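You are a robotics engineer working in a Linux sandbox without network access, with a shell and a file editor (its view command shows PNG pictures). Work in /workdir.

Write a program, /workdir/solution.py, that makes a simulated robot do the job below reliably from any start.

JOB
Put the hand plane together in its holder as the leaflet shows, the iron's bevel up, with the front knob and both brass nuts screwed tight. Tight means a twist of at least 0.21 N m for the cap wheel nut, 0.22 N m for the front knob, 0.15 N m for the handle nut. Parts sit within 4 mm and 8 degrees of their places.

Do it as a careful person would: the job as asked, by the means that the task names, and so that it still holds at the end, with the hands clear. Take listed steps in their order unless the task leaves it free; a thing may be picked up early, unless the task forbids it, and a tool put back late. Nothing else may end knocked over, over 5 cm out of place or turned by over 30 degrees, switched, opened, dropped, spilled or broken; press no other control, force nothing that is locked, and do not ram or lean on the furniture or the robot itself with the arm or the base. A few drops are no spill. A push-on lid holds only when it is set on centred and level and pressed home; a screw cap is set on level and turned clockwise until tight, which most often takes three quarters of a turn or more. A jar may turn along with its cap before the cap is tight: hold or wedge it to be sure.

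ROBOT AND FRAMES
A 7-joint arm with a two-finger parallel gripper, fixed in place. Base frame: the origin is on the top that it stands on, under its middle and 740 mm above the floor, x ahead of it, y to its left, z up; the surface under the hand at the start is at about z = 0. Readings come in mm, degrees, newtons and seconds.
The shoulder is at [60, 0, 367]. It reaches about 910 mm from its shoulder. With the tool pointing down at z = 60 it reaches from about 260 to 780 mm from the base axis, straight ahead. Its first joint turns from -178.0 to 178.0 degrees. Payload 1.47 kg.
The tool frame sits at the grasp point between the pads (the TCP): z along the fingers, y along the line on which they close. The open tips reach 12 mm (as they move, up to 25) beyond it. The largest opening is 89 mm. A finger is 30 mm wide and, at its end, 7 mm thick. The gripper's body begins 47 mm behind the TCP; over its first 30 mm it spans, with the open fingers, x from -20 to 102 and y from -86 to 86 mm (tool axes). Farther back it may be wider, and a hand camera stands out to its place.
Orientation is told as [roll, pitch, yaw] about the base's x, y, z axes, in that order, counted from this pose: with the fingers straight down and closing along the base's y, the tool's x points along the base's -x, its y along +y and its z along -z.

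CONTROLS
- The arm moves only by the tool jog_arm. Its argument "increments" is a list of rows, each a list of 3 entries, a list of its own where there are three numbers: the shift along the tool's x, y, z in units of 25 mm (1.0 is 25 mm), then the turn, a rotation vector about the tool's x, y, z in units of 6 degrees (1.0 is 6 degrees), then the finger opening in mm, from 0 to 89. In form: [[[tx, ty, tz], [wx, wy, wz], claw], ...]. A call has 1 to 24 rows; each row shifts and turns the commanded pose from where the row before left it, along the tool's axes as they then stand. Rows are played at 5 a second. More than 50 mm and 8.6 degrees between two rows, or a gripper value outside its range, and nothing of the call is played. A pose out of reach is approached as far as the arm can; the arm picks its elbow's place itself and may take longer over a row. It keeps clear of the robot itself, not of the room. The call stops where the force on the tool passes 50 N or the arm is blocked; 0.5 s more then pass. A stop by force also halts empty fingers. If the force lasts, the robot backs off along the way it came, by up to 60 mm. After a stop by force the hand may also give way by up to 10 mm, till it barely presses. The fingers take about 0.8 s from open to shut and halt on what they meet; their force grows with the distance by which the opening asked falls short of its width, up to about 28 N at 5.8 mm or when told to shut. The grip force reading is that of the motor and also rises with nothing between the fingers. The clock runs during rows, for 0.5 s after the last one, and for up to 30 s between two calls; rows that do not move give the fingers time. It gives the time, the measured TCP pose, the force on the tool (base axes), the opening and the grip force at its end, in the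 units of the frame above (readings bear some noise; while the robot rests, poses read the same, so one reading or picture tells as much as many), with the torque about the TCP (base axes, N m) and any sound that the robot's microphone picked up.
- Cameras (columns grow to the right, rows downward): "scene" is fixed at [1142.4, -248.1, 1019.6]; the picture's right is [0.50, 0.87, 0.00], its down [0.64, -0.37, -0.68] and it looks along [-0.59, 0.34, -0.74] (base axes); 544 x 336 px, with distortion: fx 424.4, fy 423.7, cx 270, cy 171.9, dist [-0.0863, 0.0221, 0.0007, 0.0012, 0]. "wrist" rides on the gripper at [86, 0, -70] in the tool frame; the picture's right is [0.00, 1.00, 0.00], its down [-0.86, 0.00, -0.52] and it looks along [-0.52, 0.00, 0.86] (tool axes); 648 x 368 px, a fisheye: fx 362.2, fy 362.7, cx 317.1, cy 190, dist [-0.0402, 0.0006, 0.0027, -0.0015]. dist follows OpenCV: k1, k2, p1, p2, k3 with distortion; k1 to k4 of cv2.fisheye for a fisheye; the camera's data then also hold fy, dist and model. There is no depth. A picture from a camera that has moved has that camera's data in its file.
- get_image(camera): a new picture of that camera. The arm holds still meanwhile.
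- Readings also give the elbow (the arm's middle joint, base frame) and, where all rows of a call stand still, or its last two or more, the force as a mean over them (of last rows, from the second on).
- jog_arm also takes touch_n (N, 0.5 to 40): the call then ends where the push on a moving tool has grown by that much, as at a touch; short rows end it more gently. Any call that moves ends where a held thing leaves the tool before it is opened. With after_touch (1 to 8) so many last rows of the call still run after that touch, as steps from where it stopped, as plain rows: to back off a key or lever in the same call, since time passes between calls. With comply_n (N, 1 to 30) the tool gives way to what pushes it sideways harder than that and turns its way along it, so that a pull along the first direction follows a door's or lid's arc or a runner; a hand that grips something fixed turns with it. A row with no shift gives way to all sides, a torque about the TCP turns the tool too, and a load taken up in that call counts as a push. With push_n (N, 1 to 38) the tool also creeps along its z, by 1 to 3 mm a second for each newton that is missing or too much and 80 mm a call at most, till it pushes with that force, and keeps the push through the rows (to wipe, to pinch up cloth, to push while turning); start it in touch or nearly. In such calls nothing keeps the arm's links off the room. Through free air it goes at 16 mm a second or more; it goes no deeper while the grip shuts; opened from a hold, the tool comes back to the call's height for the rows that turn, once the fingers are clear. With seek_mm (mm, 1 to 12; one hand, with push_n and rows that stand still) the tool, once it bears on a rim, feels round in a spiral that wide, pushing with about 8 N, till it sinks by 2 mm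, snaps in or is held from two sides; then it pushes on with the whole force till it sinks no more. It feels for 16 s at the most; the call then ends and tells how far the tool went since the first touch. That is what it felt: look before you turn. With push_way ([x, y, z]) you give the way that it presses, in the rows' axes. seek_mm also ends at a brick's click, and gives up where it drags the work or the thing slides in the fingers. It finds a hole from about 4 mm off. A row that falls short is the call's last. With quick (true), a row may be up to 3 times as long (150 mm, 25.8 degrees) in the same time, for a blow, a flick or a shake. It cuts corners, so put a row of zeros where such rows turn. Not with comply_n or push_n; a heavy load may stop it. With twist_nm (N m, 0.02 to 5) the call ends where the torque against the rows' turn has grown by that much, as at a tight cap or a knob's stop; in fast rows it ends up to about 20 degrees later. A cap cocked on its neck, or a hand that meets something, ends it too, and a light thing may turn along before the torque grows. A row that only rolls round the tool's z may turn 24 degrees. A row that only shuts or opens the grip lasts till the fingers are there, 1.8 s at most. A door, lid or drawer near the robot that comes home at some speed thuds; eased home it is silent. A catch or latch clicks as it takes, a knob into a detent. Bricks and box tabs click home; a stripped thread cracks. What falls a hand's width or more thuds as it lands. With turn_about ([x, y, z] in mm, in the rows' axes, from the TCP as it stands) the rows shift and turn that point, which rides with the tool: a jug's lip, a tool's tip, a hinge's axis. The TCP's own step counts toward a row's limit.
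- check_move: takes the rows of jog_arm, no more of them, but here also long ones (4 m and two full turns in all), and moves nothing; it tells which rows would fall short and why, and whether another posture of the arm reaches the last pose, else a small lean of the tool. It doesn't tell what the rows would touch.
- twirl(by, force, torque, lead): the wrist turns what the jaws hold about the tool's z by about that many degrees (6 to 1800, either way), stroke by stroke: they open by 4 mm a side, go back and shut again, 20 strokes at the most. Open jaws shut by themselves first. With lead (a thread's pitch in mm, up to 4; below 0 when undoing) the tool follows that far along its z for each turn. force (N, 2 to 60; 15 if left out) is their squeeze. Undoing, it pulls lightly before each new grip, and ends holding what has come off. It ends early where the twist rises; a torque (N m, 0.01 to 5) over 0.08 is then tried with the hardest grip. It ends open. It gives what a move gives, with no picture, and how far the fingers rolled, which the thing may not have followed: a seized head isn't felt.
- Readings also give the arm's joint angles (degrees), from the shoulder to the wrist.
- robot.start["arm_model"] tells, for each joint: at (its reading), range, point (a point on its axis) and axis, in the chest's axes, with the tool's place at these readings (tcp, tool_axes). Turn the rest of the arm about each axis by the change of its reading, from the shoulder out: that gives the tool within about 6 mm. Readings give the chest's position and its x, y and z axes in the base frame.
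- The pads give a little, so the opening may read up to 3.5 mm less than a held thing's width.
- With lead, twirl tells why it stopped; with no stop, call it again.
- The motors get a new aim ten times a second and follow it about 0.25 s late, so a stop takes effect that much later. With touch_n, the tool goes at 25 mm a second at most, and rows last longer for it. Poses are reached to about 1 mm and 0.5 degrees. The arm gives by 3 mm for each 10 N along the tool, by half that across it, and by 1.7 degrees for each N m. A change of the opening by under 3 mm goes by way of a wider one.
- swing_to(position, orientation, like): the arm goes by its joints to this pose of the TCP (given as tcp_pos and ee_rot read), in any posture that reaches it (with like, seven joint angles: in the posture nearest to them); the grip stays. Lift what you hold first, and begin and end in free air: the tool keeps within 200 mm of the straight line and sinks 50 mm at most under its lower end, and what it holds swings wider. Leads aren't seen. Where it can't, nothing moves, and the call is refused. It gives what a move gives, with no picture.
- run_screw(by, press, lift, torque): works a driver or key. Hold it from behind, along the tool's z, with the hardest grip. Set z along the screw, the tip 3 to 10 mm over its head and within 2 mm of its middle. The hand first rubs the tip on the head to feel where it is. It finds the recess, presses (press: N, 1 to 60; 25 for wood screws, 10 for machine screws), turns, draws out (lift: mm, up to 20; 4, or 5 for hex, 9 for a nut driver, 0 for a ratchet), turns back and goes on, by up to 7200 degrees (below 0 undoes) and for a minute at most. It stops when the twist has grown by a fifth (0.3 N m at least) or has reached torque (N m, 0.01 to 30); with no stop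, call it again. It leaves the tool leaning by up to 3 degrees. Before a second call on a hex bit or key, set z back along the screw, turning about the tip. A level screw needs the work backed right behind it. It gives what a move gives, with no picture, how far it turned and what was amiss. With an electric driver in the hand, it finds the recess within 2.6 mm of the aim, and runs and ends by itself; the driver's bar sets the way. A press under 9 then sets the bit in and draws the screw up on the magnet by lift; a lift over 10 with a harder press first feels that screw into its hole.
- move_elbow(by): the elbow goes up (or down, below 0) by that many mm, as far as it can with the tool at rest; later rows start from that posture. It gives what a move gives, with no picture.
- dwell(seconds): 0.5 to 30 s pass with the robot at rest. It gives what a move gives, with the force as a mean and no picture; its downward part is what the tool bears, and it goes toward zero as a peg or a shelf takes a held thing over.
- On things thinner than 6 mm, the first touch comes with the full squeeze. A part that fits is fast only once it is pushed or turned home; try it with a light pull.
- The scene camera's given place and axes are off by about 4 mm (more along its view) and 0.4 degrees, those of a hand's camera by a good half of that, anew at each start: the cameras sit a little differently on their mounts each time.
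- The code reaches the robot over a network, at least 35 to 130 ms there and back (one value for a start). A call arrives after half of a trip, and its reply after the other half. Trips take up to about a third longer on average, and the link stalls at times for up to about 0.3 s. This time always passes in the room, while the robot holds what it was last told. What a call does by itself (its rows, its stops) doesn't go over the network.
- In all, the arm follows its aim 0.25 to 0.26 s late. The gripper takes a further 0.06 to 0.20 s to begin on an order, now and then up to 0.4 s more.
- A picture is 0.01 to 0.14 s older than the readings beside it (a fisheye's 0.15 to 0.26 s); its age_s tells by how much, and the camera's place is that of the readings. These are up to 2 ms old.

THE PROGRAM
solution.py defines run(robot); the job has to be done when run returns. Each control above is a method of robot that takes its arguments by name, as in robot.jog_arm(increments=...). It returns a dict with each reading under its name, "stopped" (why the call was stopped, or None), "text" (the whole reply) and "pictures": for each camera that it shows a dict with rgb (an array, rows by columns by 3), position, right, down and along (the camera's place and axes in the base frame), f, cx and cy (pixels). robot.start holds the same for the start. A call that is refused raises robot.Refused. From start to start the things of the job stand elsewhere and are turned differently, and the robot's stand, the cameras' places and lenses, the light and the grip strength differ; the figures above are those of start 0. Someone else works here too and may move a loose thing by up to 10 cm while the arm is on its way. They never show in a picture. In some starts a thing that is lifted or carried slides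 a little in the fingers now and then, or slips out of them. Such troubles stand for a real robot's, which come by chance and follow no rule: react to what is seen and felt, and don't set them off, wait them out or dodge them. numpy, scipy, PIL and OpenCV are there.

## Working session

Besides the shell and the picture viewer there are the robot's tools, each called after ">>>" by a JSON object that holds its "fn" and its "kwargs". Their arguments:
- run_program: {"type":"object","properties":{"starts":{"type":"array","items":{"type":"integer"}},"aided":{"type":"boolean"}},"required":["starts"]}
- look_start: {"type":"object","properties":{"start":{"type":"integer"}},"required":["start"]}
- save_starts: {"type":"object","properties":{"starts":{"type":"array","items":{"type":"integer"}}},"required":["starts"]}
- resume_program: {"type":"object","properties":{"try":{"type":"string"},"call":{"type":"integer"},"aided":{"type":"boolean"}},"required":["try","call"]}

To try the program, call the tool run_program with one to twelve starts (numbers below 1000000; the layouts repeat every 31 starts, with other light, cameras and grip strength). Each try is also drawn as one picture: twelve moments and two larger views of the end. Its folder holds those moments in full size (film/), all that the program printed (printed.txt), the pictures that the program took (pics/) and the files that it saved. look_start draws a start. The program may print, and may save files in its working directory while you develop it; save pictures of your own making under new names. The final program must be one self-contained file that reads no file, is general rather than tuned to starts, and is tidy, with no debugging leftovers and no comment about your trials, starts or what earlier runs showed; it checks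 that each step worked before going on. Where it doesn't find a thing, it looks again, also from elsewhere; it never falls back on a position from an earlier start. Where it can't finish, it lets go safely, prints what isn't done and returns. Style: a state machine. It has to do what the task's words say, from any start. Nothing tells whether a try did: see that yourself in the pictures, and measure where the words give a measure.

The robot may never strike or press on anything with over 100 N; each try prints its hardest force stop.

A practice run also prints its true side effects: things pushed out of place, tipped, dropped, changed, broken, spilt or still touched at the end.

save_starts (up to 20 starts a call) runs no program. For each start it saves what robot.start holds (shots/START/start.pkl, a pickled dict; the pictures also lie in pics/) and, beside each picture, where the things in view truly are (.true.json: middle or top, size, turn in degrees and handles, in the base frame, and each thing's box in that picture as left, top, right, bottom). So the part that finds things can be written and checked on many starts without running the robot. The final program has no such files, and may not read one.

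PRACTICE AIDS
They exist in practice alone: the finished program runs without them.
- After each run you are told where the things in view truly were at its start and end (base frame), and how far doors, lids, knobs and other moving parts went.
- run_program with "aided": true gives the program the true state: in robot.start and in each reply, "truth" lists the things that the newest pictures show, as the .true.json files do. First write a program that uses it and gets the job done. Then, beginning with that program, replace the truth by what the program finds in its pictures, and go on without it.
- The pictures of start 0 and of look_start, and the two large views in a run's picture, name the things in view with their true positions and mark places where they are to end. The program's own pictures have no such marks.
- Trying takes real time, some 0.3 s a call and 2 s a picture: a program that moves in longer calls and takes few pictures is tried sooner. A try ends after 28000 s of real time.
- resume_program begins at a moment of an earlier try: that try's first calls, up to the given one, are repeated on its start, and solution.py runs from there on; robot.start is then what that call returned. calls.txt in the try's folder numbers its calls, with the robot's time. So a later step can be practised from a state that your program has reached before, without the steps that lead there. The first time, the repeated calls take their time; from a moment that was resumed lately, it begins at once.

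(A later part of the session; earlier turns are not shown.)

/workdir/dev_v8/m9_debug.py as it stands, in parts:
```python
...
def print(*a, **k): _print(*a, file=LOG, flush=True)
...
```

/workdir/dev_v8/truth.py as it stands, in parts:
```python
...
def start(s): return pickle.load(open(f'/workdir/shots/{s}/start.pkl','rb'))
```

View /tmp/iron.png

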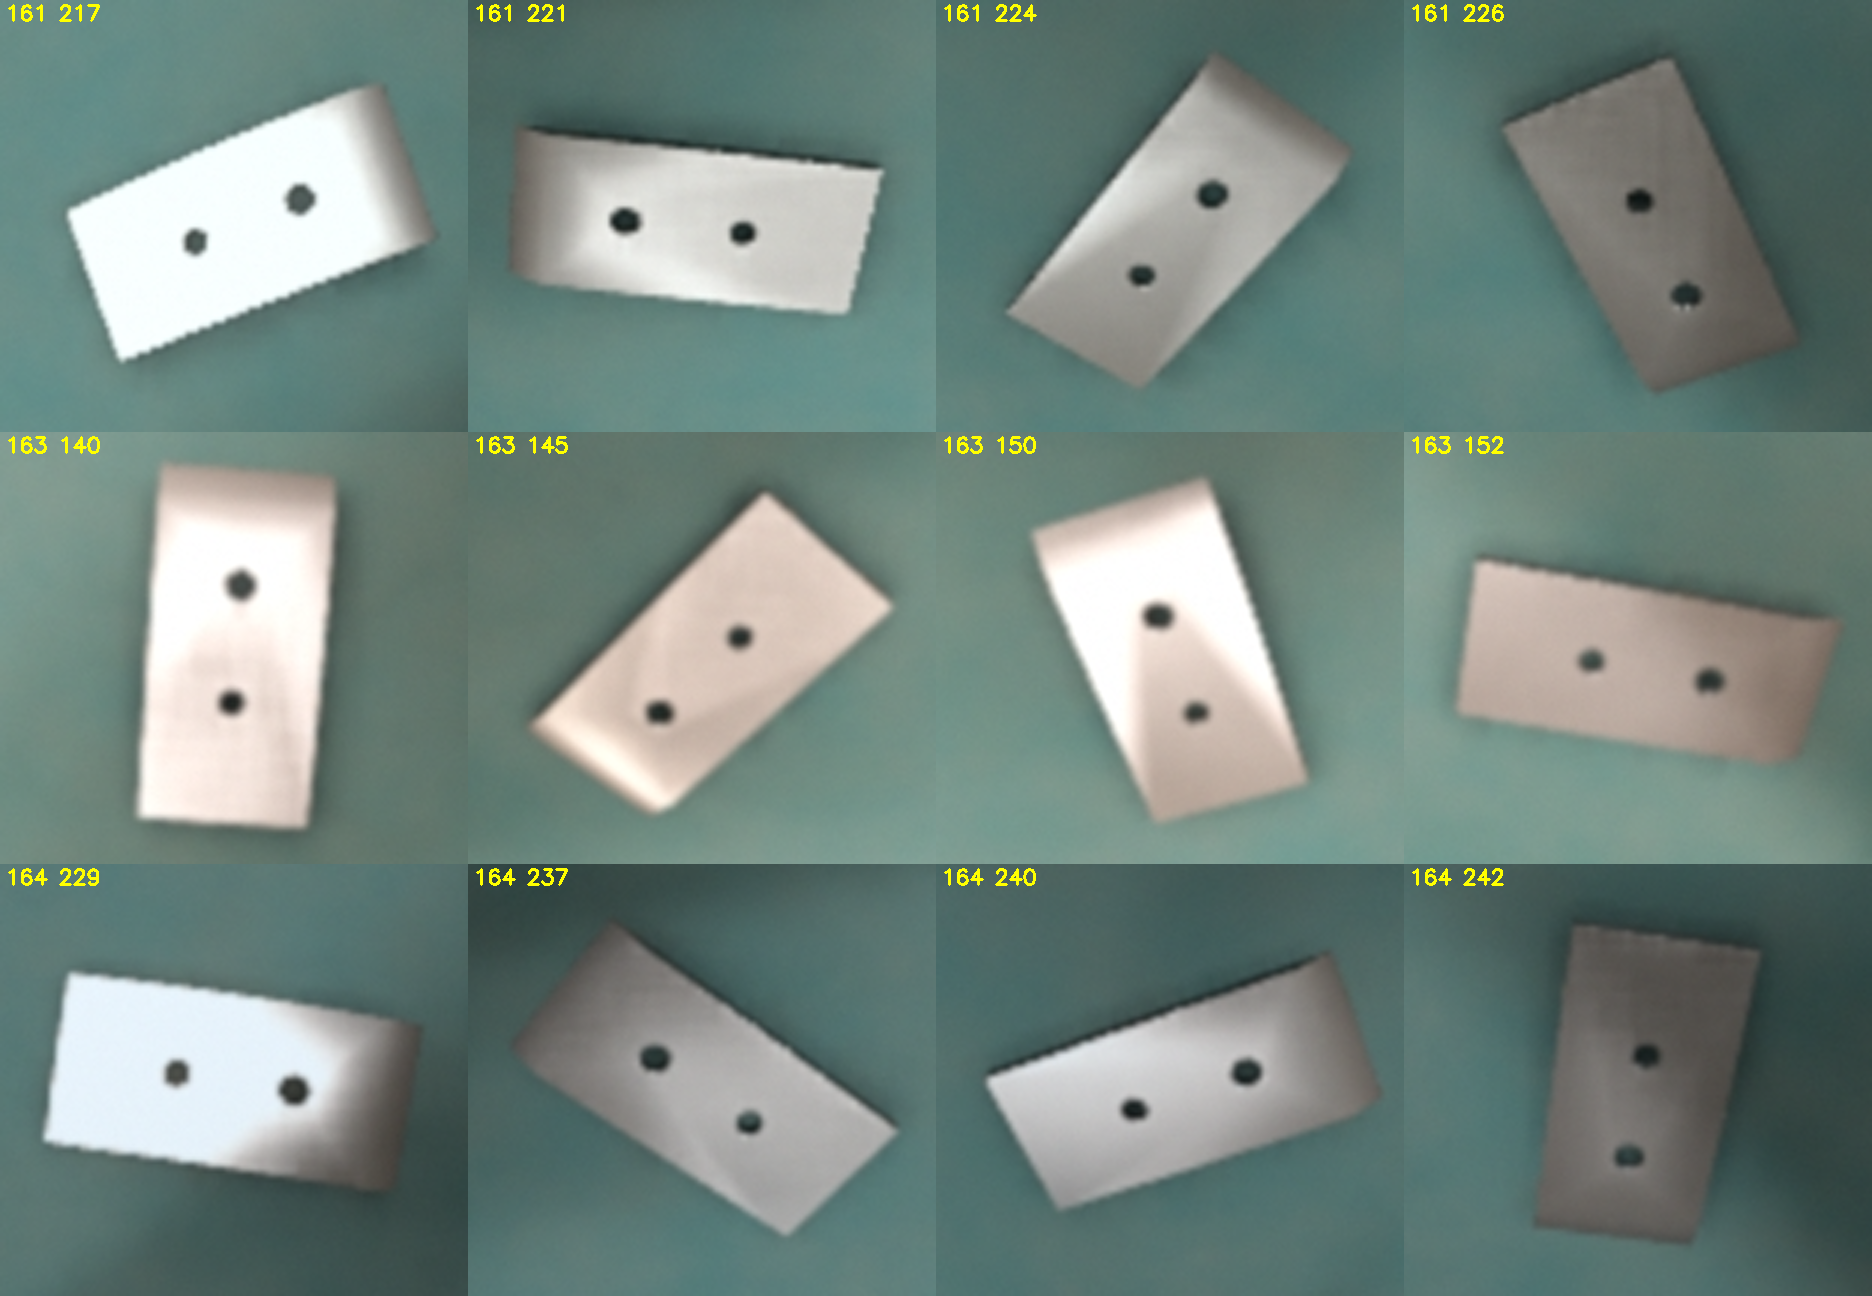

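>>> {"fn": "run_program", "kwargs": {"starts": [166,167,168,169,170,171,172], "aided": false}}

```text
start 166: the program ran to its end; ended at 1430 s after 665 calls; force stops 0; side effects: none; picture: runs/051_start166/film.png
truly, at the start (base frame, mm): depth adjuster middle [524.0, -2.0, 10.0], turned -46.0 degrees; plane iron middle [205.0, 115.0, 16.0], turned 29.0 degrees; lever cap middle [245.0, 263.0, 10.0], turned -4.0 degrees; mouth lever middle [749.0, 185.0, 10.0], turned -172.0 degrees; plane handle middle [720.0, 310.0, 50.0], turned -149.0 degrees; cap wheel nut middle [552.0, 120.0, 14.0], turned -114.0 degrees; front knob middle [666.0, 148.0, 27.0], turned -8.0 degrees; handle nut middle [667.0, 41.0, 8.0], turned -46.0 degrees; leaflet middle [471.0, 454.0, 133.0], turned 0.0 degrees; iron rest middle [206.0, 116.0, 7.0], turned 29.0 degrees; plane body middle [500.0, 250.0, 67.0], turned 0.0 degrees
truly, at the end (base frame, mm): depth adjuster middle [528.0, 249.0, 22.0], turned -1.0 degrees; plane iron middle [485.0, 249.0, 25.0], turned 0.0 degrees; lever cap middle [479.0, 249.0, 37.0], turned 0.0 degrees; mouth lever middle [383.0, 251.0, 28.0], turned 0.0 degrees; plane handle middle [605.0, 249.0, 68.0], turned -1.0 degrees; cap wheel nut middle [468.0, 250.0, 53.0], turned 138.0 degrees; front knob middle [395.0, 250.0, 47.0], turned -64.0 degrees; handle nut middle [605.0, 249.0, 125.0], turned -4.0 degrees; plane body middle [499.0, 250.0, 67.0], turned 0.0 degrees; leaflet middle [471.0, 454.0, 133.0], turned 0.0 degrees; iron rest middle [206.0, 116.0, 7.0], turned 29.0 degrees
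cap wheel nut: tightened with 0.28 N m
front knob: tightened with 0.32 N m
plane handle: it has slipped out of the fingers
handle nut: tightened with 0.20 N m
The plane is assembled.

start 167: the program ran to its end; ended at 1770 s after 856 calls; force stops 0; side effects: none; picture: runs/051_start167/film.png
truly, at the start (base frame, mm): depth adjuster middle [356.0, 158.0, 10.0], turned -82.0 degrees; plane iron middle [185.0, 214.0, 16.0], turned -4.0 degrees; lever cap middle [232.0, 303.0, 10.0], turned -18.0 degrees; mouth lever middle [253.0, 134.0, 10.0], turned -101.0 degrees; plane handle middle [798.0, 282.0, 50.0], turned -94.0 degrees; cap wheel nut middle [475.0, 124.0, 14.0], turned -85.0 degrees; front knob middle [603.0, 99.0, 27.0], turned -132.0 degrees; handle nut middle [761.0, 116.0, 8.0], turned -18.0 degrees; plane body middle [500.0, 300.0, 67.0], turned 0.0 degrees; iron rest middle [186.0, 214.0, 7.0], turned -4.0 degrees; leaflet middle [411.0, 493.0, 133.0], turned -3.0 degrees
truly, at the end (base frame, mm): depth adjuster middle [528.0, 300.0, 22.0], turned 0.0 degrees; plane iron middle [485.0, 300.0, 25.0], turned 0.0 degrees; lever cap middle [479.0, 300.0, 37.0], turned 0.0 degrees; mouth lever middle [384.0, 300.0, 28.0], turned 1.0 degrees; plane handle middle [606.0, 300.0, 68.0], turned -1.0 degrees; cap wheel nut middle [468.0, 300.0, 53.0], turned -148.0 degrees; front knob middle [395.0, 300.0, 47.0], turned 146.0 degrees; handle nut middle [606.0, 300.0, 125.0], turned -9.0 degrees; plane body middle [500.0, 300.0, 67.0], turned 0.0 degrees; leaflet middle [411.0, 493.0, 133.0], turned -3.0 degrees; iron rest middle [186.0, 214.0, 7.0], turned -4.0 degrees
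plane iron: it has shifted in the fingers
cap wheel nut: tightened with 0.23 N m
front knob: tightened with 0.34 N m
handle nut: tightened with 0.17 N m
The plane is assembled.

start 168: the program ran to its end; ended at 1792 s after 911 calls; force stops 0; side effects: none; picture: runs/051_start168/film.png
truly, at the start (base frame, mm): depth adjuster middle [242.0, 89.0, 10.0], turned 17.0 degrees; plane iron middle [180.0, -12.0, 16.0], turned -48.0 degrees; lever cap middle [342.0, 251.0, 10.0], turned -47.0 degrees; mouth lever middle [362.0, -147.0, 10.0], turned -164.0 degrees; plane handle middle [743.0, -188.0, 50.0], turned 135.0 degrees; cap wheel nut middle [343.0, 11.0, 14.0], turned -92.0 degrees; front knob middle [517.0, -227.0, 27.0], turned -121.0 degrees; handle nut middle [618.0, -249.0, 8.0], turned -85.0 degrees; leaflet middle [629.0, 139.0, 133.0], turned -40.0 degrees; plane body middle [495.0, 0.0, 67.0], turned -45.0 degrees; iron rest middle [181.0, -12.0, 7.0], turned -48.0 degrees
truly, at the end (base frame, mm): depth adjuster middle [515.0, -21.0, 22.0], turned -45.0 degrees; plane iron middle [485.0, 10.0, 26.0], turned -45.0 degrees; lever cap middle [481.0, 15.0, 37.0], turned -45.0 degrees; mouth lever middle [413.0, 82.0, 28.0], turned -45.0 degrees; plane handle middle [571.0, -75.0, 68.0], turned -46.0 degrees; cap wheel nut middle [472.0, 22.0, 53.0], turned 124.0 degrees; front knob middle [421.0, 74.0, 47.0], turned 164.0 degrees; handle nut middle [570.0, -75.0, 125.0], turned 174.0 degrees; plane body middle [495.0, 0.0, 67.0], turned -45.0 degrees; leaflet middle [629.0, 139.0, 133.0], turned -40.0 degrees; iron rest middle [181.0, -12.0, 7.0], turned -48.0 degrees
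plane iron: the hand was stopped in lifting (stopped in row 9: the held thing left the tool; the commanded pose is now the measured one)
plane iron: it does not lie where it was seen
cap wheel nut: tightened with 0.29 N m
mouth lever: the arm was stopped on its way (stopped in row 12: the held thing left the tool; the commanded pose is now the measured one)
front knob: tightened with 0.31 N m
handle nut: the arm was stopped on its way (stopped in row 2: the held thing left the tool; the commanded pose is now the measured one)
handle nut: tightened with 0.18 N m
The plane is assembled.

start 169: the program ran to its end; ended at 1354 s after 548 calls; force stops 0; side effects: none; picture: runs/051_start169/film.png
truly, at the start (base frame, mm): depth adjuster middle [307.0, 243.0, 10.0], turned 65.0 degrees; plane iron middle [125.0, 329.0, 16.0], turned 3.0 degrees; lever cap middle [247.0, 458.0, 10.0], turned -1.0 degrees; mouth lever middle [466.0, 147.0, 10.0], turned -143.0 degrees; plane handle middle [644.0, 289.0, 50.0], turned 83.0 degrees; cap wheel nut middle [414.0, 293.0, 14.0], turned -8.0 degrees; front knob middle [550.0, 212.0, 27.0], turned 0.0 degrees; handle nut middle [704.0, 330.0, 8.0], turned -13.0 degrees; iron rest middle [126.0, 329.0, 7.0], turned 3.0 degrees; plane body middle [450.0, 400.0, 67.0], turned 0.0 degrees; leaflet middle [370.0, 622.0, 133.0], turned -1.0 degrees
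truly, at the end (base frame, mm): depth adjuster middle [479.0, 400.0, 22.0], turned 0.0 degrees; plane iron middle [435.0, 399.0, 25.0], turned 0.0 degrees; lever cap middle [429.0, 400.0, 37.0], turned 0.0 degrees; mouth lever middle [334.0, 400.0, 28.0], turned -1.0 degrees; plane handle middle [556.0, 401.0, 68.0], turned 0.0 degrees; cap wheel nut middle [418.0, 400.0, 53.0], turned -57.0 degrees; front knob middle [345.0, 400.0, 47.0], turned -82.0 degrees; handle nut middle [556.0, 400.0, 125.0], turned 61.0 degrees; plane body middle [450.0, 400.0, 67.0], turned 0.0 degrees; leaflet middle [370.0, 622.0, 133.0], turned -1.0 degrees; iron rest middle [126.0, 329.0, 7.0], turned 2.0 degrees
depth adjuster: there is no way to its seat
lever cap: the arm was stopped on its way (stopped in row 7: the held thing left the tool; the commanded pose is now the measured one)
cap wheel nut: tightened with 0.30 N m
front knob: tightened with 0.36 N m
handle nut: tightened with 0.21 N m
The plane is assembled.

start 170: the program ran to its end; ended at 1404 s after 656 calls; force stops 0; side effects: none; picture: runs/051_start170/film.png
truly, at the start (base frame, mm): depth adjuster middle [565.0, 266.0, 10.0], turned 65.0 degrees; plane iron middle [275.0, 218.0, 16.0], turned 2.0 degrees; lever cap middle [256.0, 519.0, 10.0], turned -4.0 degrees; mouth lever middle [697.0, 194.0, 10.0], turned 161.0 degrees; plane handle middle [751.0, 424.0, 50.0], turned -85.0 degrees; cap wheel nut middle [376.0, 286.0, 14.0], turned -169.0 degrees; front knob middle [706.0, 285.0, 27.0], turned 176.0 degrees; handle nut middle [681.0, 145.0, 8.0], turned 8.0 degrees; plane body middle [500.0, 400.0, 67.0], turned 0.0 degrees; iron rest middle [276.0, 218.0, 7.0],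 turned 2.0 degrees; leaflet middle [542.0, 623.0, 133.0], turned 1.0 degrees
truly, at the end (base frame, mm): depth adjuster middle [529.0, 399.0, 22.0], turned 0.0 degrees; plane iron middle [485.0, 399.0, 25.0], turned 0.0 degrees; lever cap middle [479.0, 400.0, 37.0], turned 0.0 degrees; mouth lever middle [384.0, 400.0, 28.0], turned 0.0 degrees; plane handle middle [606.0, 400.0, 68.0], turned -1.0 degrees; cap wheel nut middle [468.0, 400.0, 53.0], turned 138.0 degrees; front knob middle [395.0, 400.0, 47.0], turned 88.0 degrees; handle nut middle [606.0, 399.0, 125.0], turned 19.0 degrees; plane body middle [500.0, 400.0, 67.0], turned 0.0 degrees; iron rest middle [276.0, 218.0, 7.0], turned 2.0 degrees; leaflet middle [542.0, 623.0, 133.0], turned 1.0 degrees
cap wheel nut: tightened with 0.28 N m
front knob: tightened with 0.39 N m
handle nut: tightened with 0.21 N m
The plane is assembled.

start 171: the program ran to its end; ended at 1209 s after 525 calls; force stops 0; side effects: none; picture: runs/051_start171/film.png
truly, at the start (base frame, mm): depth adjuster middle [228.0, 349.0, 10.0], turned -44.0 degrees; plane iron middle [214.0, 155.0, 16.0], turned -6.0 degrees; lever cap middle [199.0, 432.0, 10.0], turned -1.0 degrees; mouth lever middle [523.0, 272.0, 10.0], turned 125.0 degrees; plane handle middle [756.0, 355.0, 50.0], turned -26.0 degrees; cap wheel nut middle [374.0, 233.0, 14.0], turned 51.0 degrees; front knob middle [530.0, 187.0, 27.0], turned 117.0 degrees; handle nut middle [614.0, 170.0, 8.0], turned 87.0 degrees; plane body middle [450.0, 400.0, 67.0], turned 0.0 degrees; leaflet middle [340.0, 606.0, 133.0], turned 1.0 degrees; iron rest middle [215.0, 155.0, 7.0], turned -6.0 degrees
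truly, at the end (base frame, mm): depth adjuster middle [478.0, 399.0, 22.0], turned 0.0 degrees; plane iron middle [435.0, 400.0, 25.0], turned 0.0 degrees; lever cap middle [429.0, 400.0, 37.0], turned 0.0 degrees; mouth lever middle [333.0, 400.0, 28.0], turned 0.0 degrees; plane handle middle [556.0, 400.0, 68.0], turned -1.0 degrees; cap wheel nut middle [418.0, 400.0, 53.0], turned -59.0 degrees; front knob middle [345.0, 400.0, 47.0], turned 58.0 degrees; handle nut middle [556.0, 399.0, 125.0], turned 99.0 degrees; plane body middle [450.0, 400.0, 67.0], turned 0.0 degrees; leaflet middle [340.0, 606.0, 133.0], turned 1.0 degrees; iron rest middle [215.0, 155.0, 7.0], turned -6.0 degrees
cap wheel nut: tightened with 0.28 N m
front knob: tightened with 0.29 N m
handle nut: tightened with 0.20 N m
The plane is assembled.

start 172: the program ran to its end; ended at 1173 s after 495 calls; force stops 0; side effects: none; picture: runs/051_start172/film.png
truly, at the start (base frame, mm): depth adjuster middle [286.0, 190.0, 10.0], turned -83.0 degrees; plane iron middle [271.0, 297.0, 16.0], turned -8.0 degrees; lever cap middle [187.0, 435.0, 10.0], turned -13.0 degrees; mouth lever middle [746.0, 356.0, 10.0], turned -157.0 degrees; plane handle middle [577.0, 102.0, 50.0], turned -29.0 degrees; cap wheel nut middle [393.0, 235.0, 14.0], turned 105.0 degrees; front knob middle [532.0, 206.0, 27.0], turned 163.0 degrees; handle nut middle [747.0, 264.0, 8.0], turned 12.0 degrees; iron rest middle [272.0, 297.0, 7.0], turned -8.0 degrees; plane body middle [500.0, 400.0, 67.0], turned 0.0 degrees
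truly, at the end (base frame, mm): depth adjuster middle [529.0, 399.0, 22.0], turned 0.0 degrees; plane iron middle [486.0, 400.0, 26.0], turned 0.0 degrees; lever cap middle [479.0, 400.0, 37.0], turned 0.0 degrees; mouth lever middle [384.0, 399.0, 28.0], turned 0.0 degrees; plane handle middle [606.0, 400.0, 68.0], turned 0.0 degrees; cap wheel nut middle [468.0, 400.0, 53.0], turned 45.0 degrees; front knob middle [395.0, 399.0, 47.0], turned 83.0 degrees; handle nut middle [606.0, 400.0, 125.0], turned 89.0 degrees; plane body middle [500.0, 400.0, 67.0], turned 0.0 degrees; iron rest middle [272.0, 297.0, 7.0], turned -8.0 degrees; leaflet middle [520.0, 601.0, 133.0], turned -6.0 degrees
cap wheel nut: tightened with 0.28 N m
front knob: tightened with 0.37 N m
handle nut: tightened with 0.20 N m
The plane is assembled.
```

```bash
cd /workdir; cmp solution.py dev/final_v1.py && echo same; python3 - <<'E'
import glob,os,cv2,numpy as np
key=lambda p:int(os.path.basename(p).split('_')[0])
tiles=[]
for s in range(166,173):
    f=sorted(glob.glob(f'runs/051_start{s}/pics/*wrist.png'),key=key)
    im=cv2.imread(f[-1]); cv2.putText(im,f'{s}',(5,20),0,0.7,(0,255,255),2)
    tiles.append(cv2.resize(im,(486,276)))
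tiles.append(np.zeros_like(tiles[0]))
cv2.imwrite('/tmp/end051.png',np.vstack([np.hstack(tiles[i:i+4]) for i in range(0,8,4)]))
out=[]
for s in (167,168):
    f=sorted(glob.glob(f'runs/051_start{s}/pics/*wrist.png'),key=key)[26:74]
    t=[]
    for p in f:
        im=cv2.resize(cv2.imread(p),(216,123),interpolation=cv2.INTER_AREA)
        cv2.putText(im,str(key(p)),(3,15),0,0.55,(0,255,255),2); t.append(im)
    out.append(np.vstack([np.hstack(t[i:i+8]) for i in range(0,48,8)]))
cv2.imwrite('/tmp/seqab.png',np.vstack(out))
E
grep -n "tightened with" solution.py; grep -n "def " solution.py | sed -n '/screw\|tight\|twist/p'
```

```text
same
2042:        print(f"{self.part.name}: tightened with {twist_reached:.2f} N m")
31:def twist(six):
38:def untwist(pose):
925:def find_screw(view, point, reach):
1991:    def tighten(self):
2041:    def count_as_tight(self, twist_reached):
```

View /tmp/end051.png

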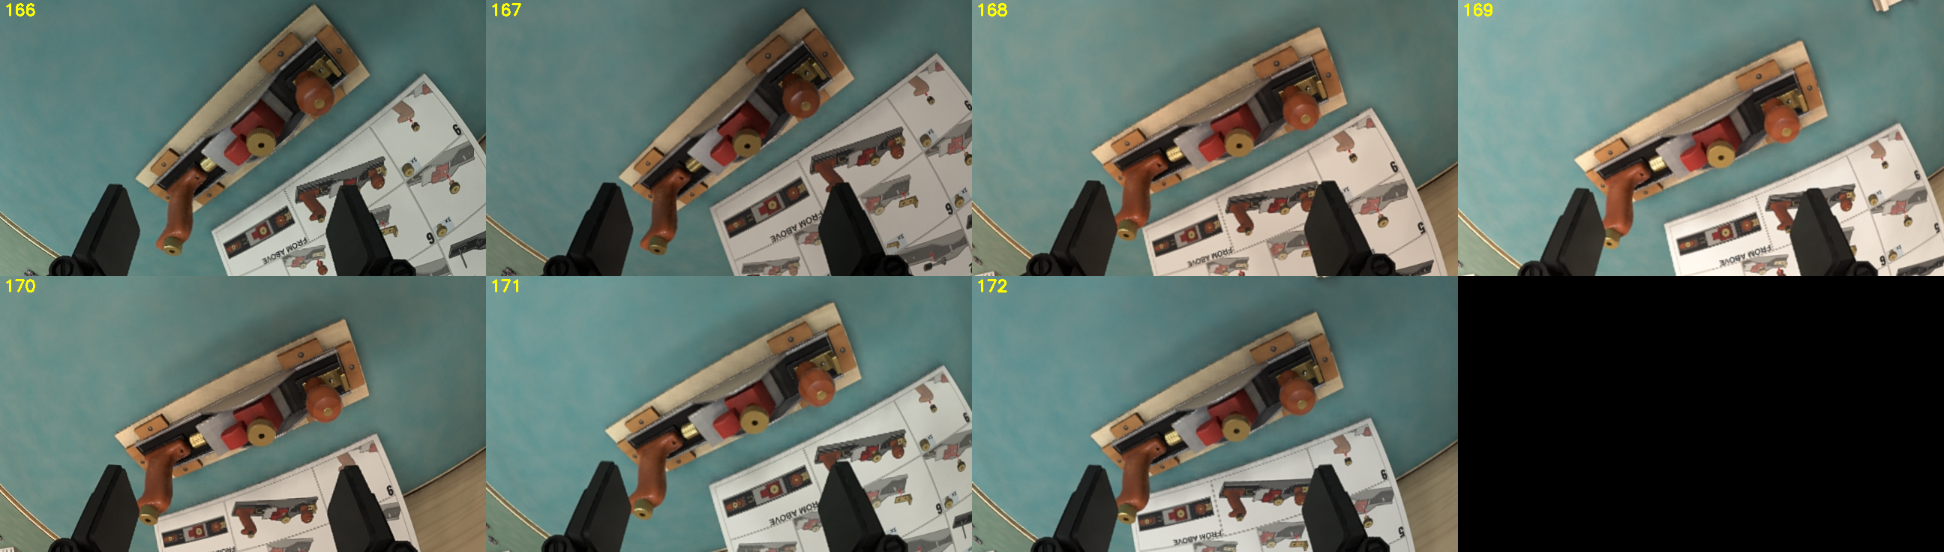

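View /tmp/seqab.png

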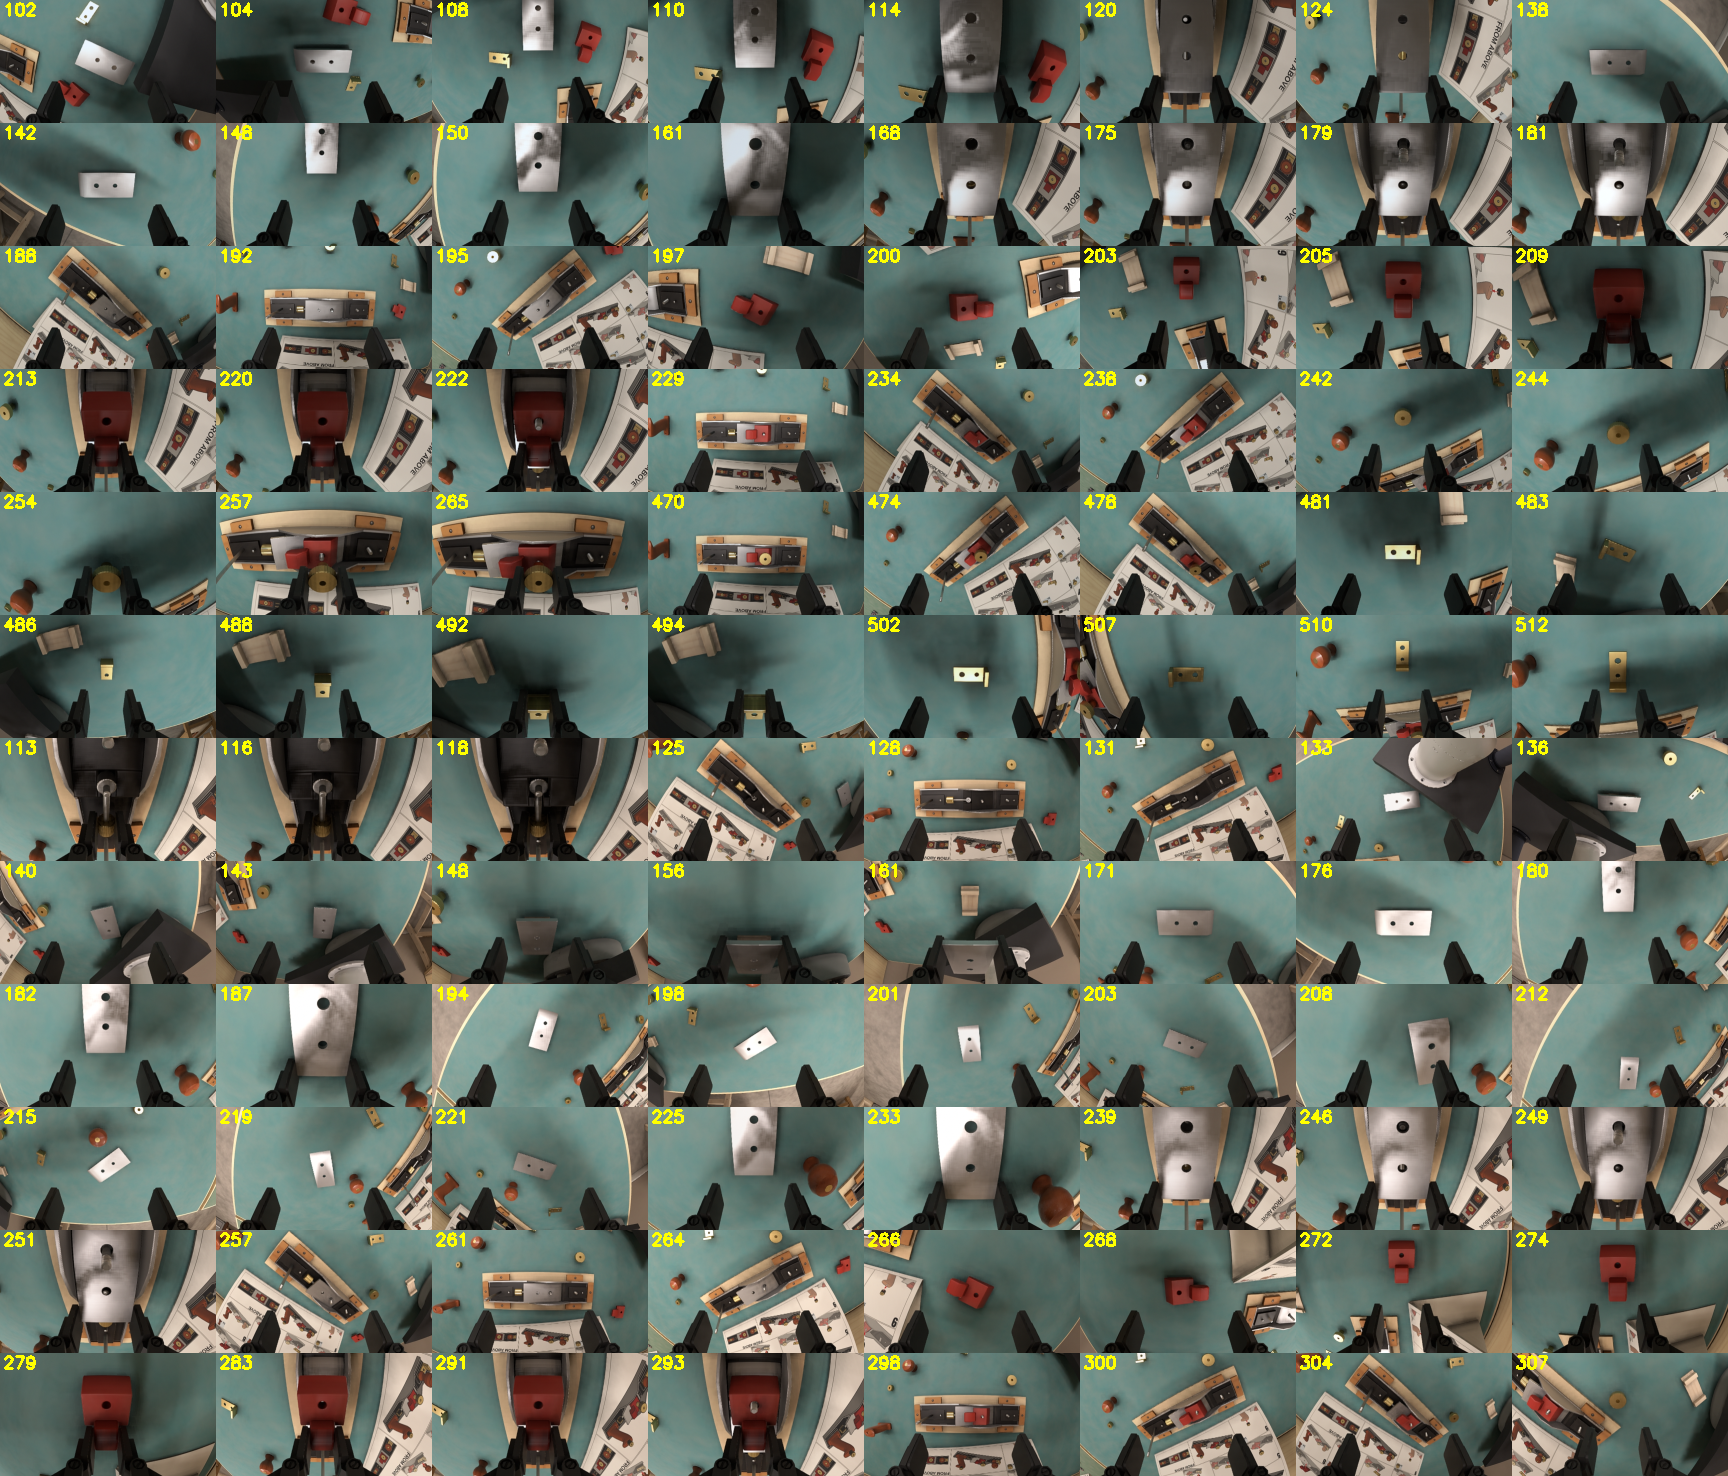

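```bash
cd /workdir; python3 - <<'E'
import cv2,numpy as np
L=[(167,138,(1617-1512)*3,62*3),(167,142,107*3,(185-123)*3),(168,215,109*3,(1164-1107)*3),(168,219,(322-216)*3,(1169-1107)*3),(168,221,(534-432)*3,(1166-1107)*3)]
T=[]
for s,n,x,y in L:
    im=cv2.imread(f'runs/051_start{s}/pics/{n}_wrist.png')
    im=cv2.resize(im[y-70:y+70,x-95:x+95],None,fx=2,fy=2,interpolation=cv2.INTER_CUBIC)
    cv2.putText(im,f'{s} {n}',(5,20),0,0.7,(0,255,255),2);T.append(im)
cv2.imwrite('/tmp/iron.png',np.hstack(T))
E
sed -n 1985,2050p solution.py; grep -h tightened runs/049_*/printed.txt runs/050_*/printed.txt runs/051_*/printed.txt | sort | uniq -c | awk '{$1=$1};1'; echo; grep -lE "left the tool|slipped out" runs/049_*/printed.txt runs/050_*/printed.txt runs/051_*/printed.txt | wc -l
```

```text
            raise Trouble("there is no way to its seat")
        if arm.line(tool, 5, touch_n=6):
            raise Trouble("the fingers met something on the way to it")
        arm.settle(tool)
        return self.tighten

    def tighten(self):
        """Screws the part down until the twist rises, or for more turns than its thread has."""
        arm, part, turned, stopped = self.arm, self.part, 0.0, None
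        self.hold, self.world.loose[part] = None, self.seat
        while turned < 360 * (THREAD_LENGTH / THREAD_PITCH + 2) and "twist" not in (stopped or ""):
            stopped = arm.call("twirl", by=1800 if turned else 200, force=15, torque=1.2 * part.torque,
                               lead=THREAD_PITCH)
            turned += max(arm.now["fingers rolled"], 60)
            arm.claw = arm.width
            left = max(self.thread_left - turned / 360 * THREAD_PITCH, 0)
            arm.settle(tool_pose((self.seat @ part.grasps[0].tool)[:3, 3] + left * Z, split_turn(arm.tool)[1]))
        return self.firm_up

    def grip_afresh(self):
        """Takes the screwed part anew with the hardest grip, and with room for the wrist to turn on."""
        arm, grasp = self.arm, self.part.grasps[0]
        arm.grip(grasp.opening, 2)
        tool = tool_pose((self.seat @ grasp.tool)[:3, 3], split_turn(arm.tool)[1] + 72 * (arm.joints[6] > 0))
        arm.line(tool, still=1)
        arm.settle(tool)
        arm.grip(0, 3)

    def firm_up(self):
        """Turns the part on by small steps, till the twist read between them is well over what is asked."""
        arm, part, best = self.arm, self.part, 0.0
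        for _ in range(FIRM_STROKES):
            self.grip_afresh()
            twists = [0.0] * 3
            for _ in range(FIRM_STEPS):
                if arm.line(arm.aim @ frame(yaw=FIRM_STEP)):
                    raise Trouble(f"the hand was stopped in turning it ({arm.now['stopped']})")
                twists.append(arm.now["moment"][2])
                best = max(best, np.mean(twists[-4:]))
                if best >= FIRM_MARGIN * part.torque:
                    return self.count_as_tight(best)
        if best < 0.6 * part.torque:
            self.axis = -self.axis
            raise Trouble("it does not get tight")
        return self.force_home

    def force_home(self):
        """Where the fingers slip, they twist hardest in a steady turn: sees how high the twist rises in one."""
        arm, part = self.arm, self.part
        for factor in TWIST_FACTORS:
            self.grip_afresh()
            stopped = arm.play([arm.aim @ frame(yaw=3 * k) for k in range(1, 25)], twist_nm=factor * part.torque)
            if stopped:
                return self.count_as_tight(factor * part.torque)
        raise Trouble("the fingers slip before it is tight")

    def count_as_tight(self, twist_reached):
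        print(f"{self.part.name}: tightened with {twist_reached:.2f} N m")
        self.tight = True
        return self.release

    def release(self):
        """Lets go of the part in its seat and raises the hand."""
        arm = self.arm
        arm.grip(max(self.grasp.width + 10, arm.width), 2)
        self.hold, self.world.loose[self.part] = None, self.seat
1 cap wheel nut: tightened with 0.23 N m
15 cap wheel nut: tightened with 0.28 N m
7 cap wheel nut: tightened with 0.29 N m
3 cap wheel nut: tightened with 0.30 N m
1 cap wheel nut: tightened with 0.31 N m
2 cap wheel nut: tightened with 0.32 N m
2 cap wheel nut: tightened with 0.34 N m
6 front knob: tightened with 0.29 N m
5 front knob: tightened with 0.30 N m
4 front knob: tightened with 0.31 N m
2 front knob: tightened with 0.32 N m
8 front knob: tightened with 0.33 N m
3 front knob: tightened with 0.34 N m
1 front knob: tightened with 0.36 N m
1 front knob: tightened with 0.37 N m
1 front knob: tightened with 0.39 N m
1 handle nut: tightened with 0.17 N m
3 handle nut: tightened with 0.18 N m
15 handle nut: tightened with 0.20 N m
6 handle nut: tightened with 0.21 N m
4 handle nut: tightened with 0.22 N m
1 handle nut: tightened with 0.23 N m

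15
```

View /tmp/iron.png

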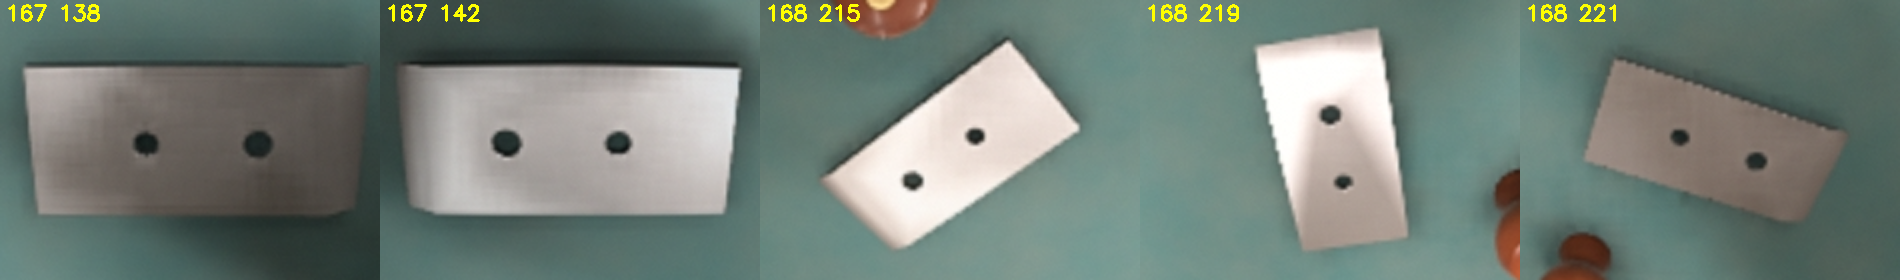

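```bash
cd /workdir; grep -n "TWIST_FACTORS\|FIRM_" solution.py | head; grep -n "def play" -A32 solution.py; grep -n "def call" -A22 solution.py; echo; sed -n 452,472p runs/051_start167/calls.txt | cut -c1-200; echo; tail -32 runs/051_start167/calls.txt | cut -c1-200
```

```text
1446:FIRM_STROKES, FIRM_STEPS, FIRM_STEP, FIRM_MARGIN = 4, 24, 1.5, 1.3
1447:TWIST_FACTORS = (1.6, 1.6, 1.5, 1.5, 1.4, 1.3, 1.2, 1.1, 1.1, 1.05, 1.0, 1.0)
2016:        for _ in range(FIRM_STROKES):
2019:            for _ in range(FIRM_STEPS):
2020:                if arm.line(arm.aim @ frame(yaw=FIRM_STEP)):
2024:                if best >= FIRM_MARGIN * part.torque:
2034:        for factor in TWIST_FACTORS:
1380:    def play(self, poses, still=0, **options):
1381-        """Goes through the poses, with a pause at each sharp corner. Returns why it stopped, or None."""
1382-        steps, last, before = [], self.aim, np.zeros(3)
1383-        for pose in poses:
1384-            shift = pose[:3, 3] - last[:3, 3]
1385-            if min(norm(shift), norm(before)) > 12 and shift @ before < 0.7 * norm(shift) * norm(before):
1386-                steps.append(np.zeros(6))
1387-            steps.append(untwist(inv(last) @ pose))
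1388-            last, before = pose, shift
1389-        rows = [[(s[:3] / 25).tolist(), (s[3:] / 6).tolist(), float(self.claw)] for s in steps + [np.zeros(6)] * still]
1390-        for first in range(0, len(rows), 24):
1391-            if self.call("jog_arm", increments=rows[first:first + 24], **options):
1392-                return self.now["stopped"]
1393-        self.aim = last
1394-        return None
1395-
1396-    def line(self, goal, step=25.0, still=0, **options):
1397-        """Goes straight to a pose in rows no longer than `step`."""
1398-        shift, turn = goal[:3, 3] - self.aim[:3, 3], untwist(inv(self.aim) @ goal)[3:]
1399-        n = int(max(1, np.ceil(norm(shift) / step), np.ceil(norm(turn) / 6)))
1400-        poses = [moved_to(self.aim @ twist(np.r_[0, 0, 0, turn * u]), self.aim[:3, 3] + shift * u)
1401-                 for u in np.arange(1, n + 1) / n]
1402-        return self.play(poses, still, **options)
1403-
1404-    def reaches(self, goal):
1405-        """Whether the robot would go straight to a pose."""
1406-        step = untwist(inv(self.aim) @ goal)
1407-        row = [(step[:3] / 25).tolist(), (step[3:] / 6).tolist(), float(self.claw)]
1408-        return "fall short" not in self.robot.check_move(increments=[row])["text"]
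1409-
1410-    def settle(self, goal, within=(0.4, 0.4, 0.8), tries=6):
1411-        """Corrects the aim by the readings until the tool is that near to a pose."""
1412-        for _ in range(tries):
1374:    def call(self, control, **arguments):
1375-        """Runs a control after which the arm holds the pose that it has reached."""
1376-        self.now = getattr(self.robot, control)(**arguments)
1377-        self.aim, self.control = self.tool, control
1378-        return self.now["stopped"]
1379-
1380-    def play(self, poses, still=0, **options):
1381-        """Goes through the poses, with a pause at each sharp corner. Returns why it stopped, or None."""
1382-        steps, last, before = [], self.aim, np.zeros(3)
1383-        for pose in poses:
1384-            shift = pose[:3, 3] - last[:3, 3]
1385-            if min(norm(shift), norm(before)) > 12 and shift @ before < 0.7 * norm(shift) * norm(before):
1386-                steps.append(np.zeros(6))
1387-            steps.append(untwist(inv(last) @ pose))
1388-            last, before = pose, shift
1389-        rows = [[(s[:3] / 25).tolist(), (s[3:] / 6).tolist(), float(self.claw)] for s in steps + [np.zeros(6)] * still]
1390-        for first in range(0, len(rows), 24):
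1391-            if self.call("jog_arm", increments=rows[first:first + 24], **options):
1392-                return self.now["stopped"]
1393-        self.aim = last
1394-        return None
1395-
1396-    def line(self, goal, step=25.0, still=0, **options):

452 881.7 s jog_arm
453 883.3 s jog_arm
454 887.1 s jog_arm
455 887.5 s get_image
456 888.6 s move_elbow
457 894.4 s jog_arm
458 895.7 s jog_arm
459 895.8 s get_image
460 899.8 s jog_arm
461 899.9 s check_move
462 900.0 s get_image
463 902.4 s jog_arm
464 902.5 s get_image
465 904.9 s jog_arm
466 905.9 s jog_arm
467 907.0 s jog_arm
468 908.0 s jog_arm
469 909.0 s jog_arm
470 910.0 s jog_arm
471 911.0 s jog_arm
472 912.1 s jog_arm

825 1706.4 s jog_arm
826 1709.7 s jog_arm
827 1711.3 s jog_arm
828 1720.7 s jog_arm
829 1722.1 s jog_arm
830 1725.6 s jog_arm
831 1726.6 s jog_arm
832 1727.6 s jog_arm
833 1728.6 s jog_arm
834 1729.7 s jog_arm
835 1730.7 s jog_arm
836 1731.7 s jog_arm
837 1733.3 s jog_arm
838 1741.6 s jog_arm
839 1743.0 s jog_arm
840 1746.4 s jog_arm
841 1747.4 s jog_arm
842 1748.5 s jog_arm
843 1749.5 s jog_arm
844 1750.5 s jog_arm
845 1752.5 s jog_arm
846 1755.7 s jog_arm
847 1756.9 s jog_arm
848 1758.5 s jog_arm
849 1762.2 s jog_arm
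850 1763.3 s jog_arm
851 1763.4 s get_image
852 1766.3 s jog_arm
853 1766.4 s get_image
854 1769.3 s jog_arm
855 1770.3 s jog_arm
856 1770.4 s get_image
```

```bash
cd /workdir; sed -n 405,454p runs/051_start167/calls.txt | tr '\n' ';'; cmp solution.py dev/final_v1.py && md5sum solution.py && cat > solution.py <<'E'
def run(robot):
    print("stopped:", robot.start["stopped"])
    print(robot.start["text"][:900])
E
```

```text
405 791.0 s jog_arm;406 792.6 s jog_arm;407 800.4 s jog_arm;408 802.5 s jog_arm;409 805.8 s jog_arm;410 806.8 s jog_arm;411 807.8 s jog_arm;412 808.8 s jog_arm;413 809.9 s jog_arm;414 811.5 s jog_arm;415 818.5 s jog_arm;416 819.9 s jog_arm;417 823.4 s jog_arm;418 825.0 s jog_arm;419 827.9 s jog_arm;420 829.1 s jog_arm;421 830.7 s jog_arm;422 835.5 s jog_arm;423 836.6 s jog_arm;424 836.7 s get_image;425 839.6 s jog_arm;426 840.6 s jog_arm;427 841.6 s jog_arm;428 841.7 s get_image;429 845.2 s jog_arm;430 846.2 s jog_arm;431 846.4 s get_image;432 852.2 s jog_arm;433 854.0 s jog_arm;434 854.1 s get_image;435 859.4 s jog_arm;436 859.5 s get_image;437 863.7 s jog_arm;438 863.8 s check_move;439 863.9 s get_image;440 865.7 s jog_arm;441 865.8 s get_image;442 868.2 s jog_arm;443 869.3 s jog_arm;444 870.7 s jog_arm;445 870.8 s get_image;446 873.5 s jog_arm;447 873.6 s get_image;448 875.9 s jog_arm;449 877.5 s jog_arm;450 879.2 s jog_arm;451 880.5 s jog_arm;452 881.7 s jog_arm;453 883.3 s jog_arm;454 887.1 s jog_arm;1cd0b71f2c262b5dd81094c2f59a61fe  solution.py
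```

>>> {"fn": "resume_program", "kwargs": {"try": "051_start167", "call": 419}}

```text
start 167: the program ran to its end; ended at 828 s after 0 calls; force stops 0; side effects: lp wheel is still touched; picture: runs/052_start167/film.png
truly, at the start (base frame, mm): depth adjuster middle [356.0, 158.0, 10.0], turned -82.0 degrees; plane iron middle [185.0, 214.0, 16.0], turned -4.0 degrees; lever cap middle [232.0, 303.0, 10.0], turned -18.0 degrees; mouth lever middle [253.0, 134.0, 10.0], turned -101.0 degrees; plane handle middle [798.0, 282.0, 50.0], turned -94.0 degrees; cap wheel nut middle [475.0, 124.0, 14.0], turned -85.0 degrees; front knob middle [603.0, 99.0, 27.0], turned -132.0 degrees; handle nut middle [761.0, 116.0, 8.0], turned -18.0 degrees; plane body middle [500.0, 300.0, 67.0], turned 0.0 degrees; iron rest middle [186.0, 214.0, 7.0], turned -4.0 degrees; leaflet middle [411.0, 493.0, 133.0], turned -3.0 degrees
truly, at the end (base frame, mm): depth adjuster middle [528.0, 300.0, 22.0], turned 0.0 degrees; plane iron middle [485.0, 300.0, 25.0], turned 0.0 degrees; lever cap middle [479.0, 300.0, 37.0], turned 0.0 degrees; mouth lever middle [253.0, 134.0, 10.0], turned -101.0 degrees; plane handle middle [798.0, 282.0, 50.0], turned -94.0 degrees; cap wheel nut middle [468.0, 300.0, 53.0], turned -149.0 degrees; front knob middle [603.0, 99.0, 27.0], turned -132.0 degrees; handle nut middle [761.0, 116.0, 8.0], turned -18.0 degrees; plane body middle [500.0, 300.0, 67.0], turned 0.0 degrees; leaflet middle [411.0, 493.0, 133.0], turned -3.0 degrees; iron rest middle [186.0, 214.0, 7.0], turned -4.0 degrees
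stopped: stopped in row 9: the torque grew by the amount asked; the commanded pose is now the measured one
t: 827.9
tcp_pos: [467.7, 300.2, 82.0]
ee_rot: [0.0, -0.3, -152.8]
contact_force: [-0.2, 0.7, 0.5]
moment: [0.02, 0.04, -0.08]
gripper_width: 29.7
grip_force: 21.6
joint angles: [28.2, 31.5, 7.9, 119.5, -8.3, 29.8, 15.0]
elbow: [230.7, 100.1, 591.5]
joints allow a turn about the tool's z of: [210.0, -220.0]
chest position: [-0.0, 0.1, 366.8]
chest axes: [[1.0, 0.0, 0.0], [0.0, 1.0, 0.0], [0.0, 0.0, 1.0]]
stopped in row 9: the torque grew by the amount asked; the commanded pose is now the measured one
```

>>> {"fn": "resume_program", "kwargs": {"try": "051_start167", "call": 846}}

```text
start 167: the program ran to its end; ended at 1756 s after 0 calls; force stops 0; side effects: lp nut is still touched; picture: runs/053_start167/film.png
truly, at the start (base frame, mm): depth adjuster middle [356.0, 158.0, 10.0], turned -82.0 degrees; plane iron middle [185.0, 214.0, 16.0], turned -4.0 degrees; lever cap middle [232.0, 303.0, 10.0], turned -18.0 degrees; mouth lever middle [253.0, 134.0, 10.0], turned -101.0 degrees; plane handle middle [798.0, 282.0, 50.0], turned -94.0 degrees; cap wheel nut middle [475.0, 124.0, 14.0], turned -85.0 degrees; front knob middle [603.0, 99.0, 27.0], turned -132.0 degrees; handle nut middle [761.0, 116.0, 8.0], turned -18.0 degrees; plane body middle [500.0, 300.0, 67.0], turned 0.0 degrees; iron rest middle [186.0, 214.0, 7.0], turned -4.0 degrees; leaflet middle [411.0, 493.0, 133.0], turned -3.0 degrees
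truly, at the end (base frame, mm): depth adjuster middle [528.0, 300.0, 22.0], turned 0.0 degrees; plane iron middle [485.0, 300.0, 25.0], turned 0.0 degrees; lever cap middle [479.0, 300.0, 37.0], turned 0.0 degrees; mouth lever middle [384.0, 300.0, 28.0], turned 1.0 degrees; plane handle middle [606.0, 300.0, 68.0], turned -1.0 degrees; cap wheel nut middle [468.0, 300.0, 53.0], turned -148.0 degrees; front knob middle [395.0, 300.0, 47.0], turned 146.0 degrees; handle nut middle [606.0, 300.0, 125.0], turned -9.0 degrees; plane body middle [500.0, 300.0, 67.0], turned 0.0 degrees; leaflet middle [411.0, 493.0, 133.0], turned -3.0 degrees
stopped: stopped in row 9: the torque grew by the amount asked; the commanded pose is now the measured one
t: 1755.7
tcp_pos: [605.8, 299.9, 146.3]
ee_rot: [0.0, 0.1, -124.9]
contact_force: [-0.5, -0.1, 0.7]
moment: [0.0, 0.06, -0.07]
gripper_width: 20.9
grip_force: 21.6
joint angles: [18.4, 42.3, 13.3, 88.0, -11.4, 51.0, -19.6]
elbow: [278.7, 85.1, 550.5]
joints allow a turn about the tool's z of: [230.0, -170.0]
chest position: [-0.0, 0.1, 366.8]
chest axes: [[1.0, 0.0, 0.0], [0.0, 1.0, 0.0], [0.0, 0.0, 1.0]]
stopped in row 9: the torque grew by the amount asked; the commanded pose is now the measured one
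```

```bash
cd /workdir; cp dev/final_v1.py solution.py; md5sum solution.py runs/049_start142/solution.py runs/050_start165/solution.py runs/051_start172/solution.py; python3 -c "import ast;t=ast.parse(open('solution.py').read());print([n.name for n in t.body if isinstance(n,ast.FunctionDef)][-1])"; grep -nE "open\(|pickle|truth|imwrite|np\.load" solution.py; wc -l solution.py; grep -lE "left the tool|slipped out" runs/049_*/printed.txt runs/050_*/printed.txt runs/051_*/printed.txt | sed 's/.*start//;s/\/.*//' | tr '\n' ' '; echo; grep -L "The plane is assembled" runs/049_*/printed.txt runs/050_*/printed.txt runs/051_*/printed.txt
```

```text
1cd0b71f2c262b5dd81094c2f59a61fe  solution.py
1cd0b71f2c262b5dd81094c2f59a61fe  runs/049_start142/solution.py
1cd0b71f2c262b5dd81094c2f59a61fe  runs/050_start165/solution.py
1cd0b71f2c262b5dd81094c2f59a61fe  runs/051_start172/solution.py
run
2103 solution.py
142 144 145 147 148 151 153 154 157 161 163 164 166 168 169 
runs/050_start154/printed.txt
```

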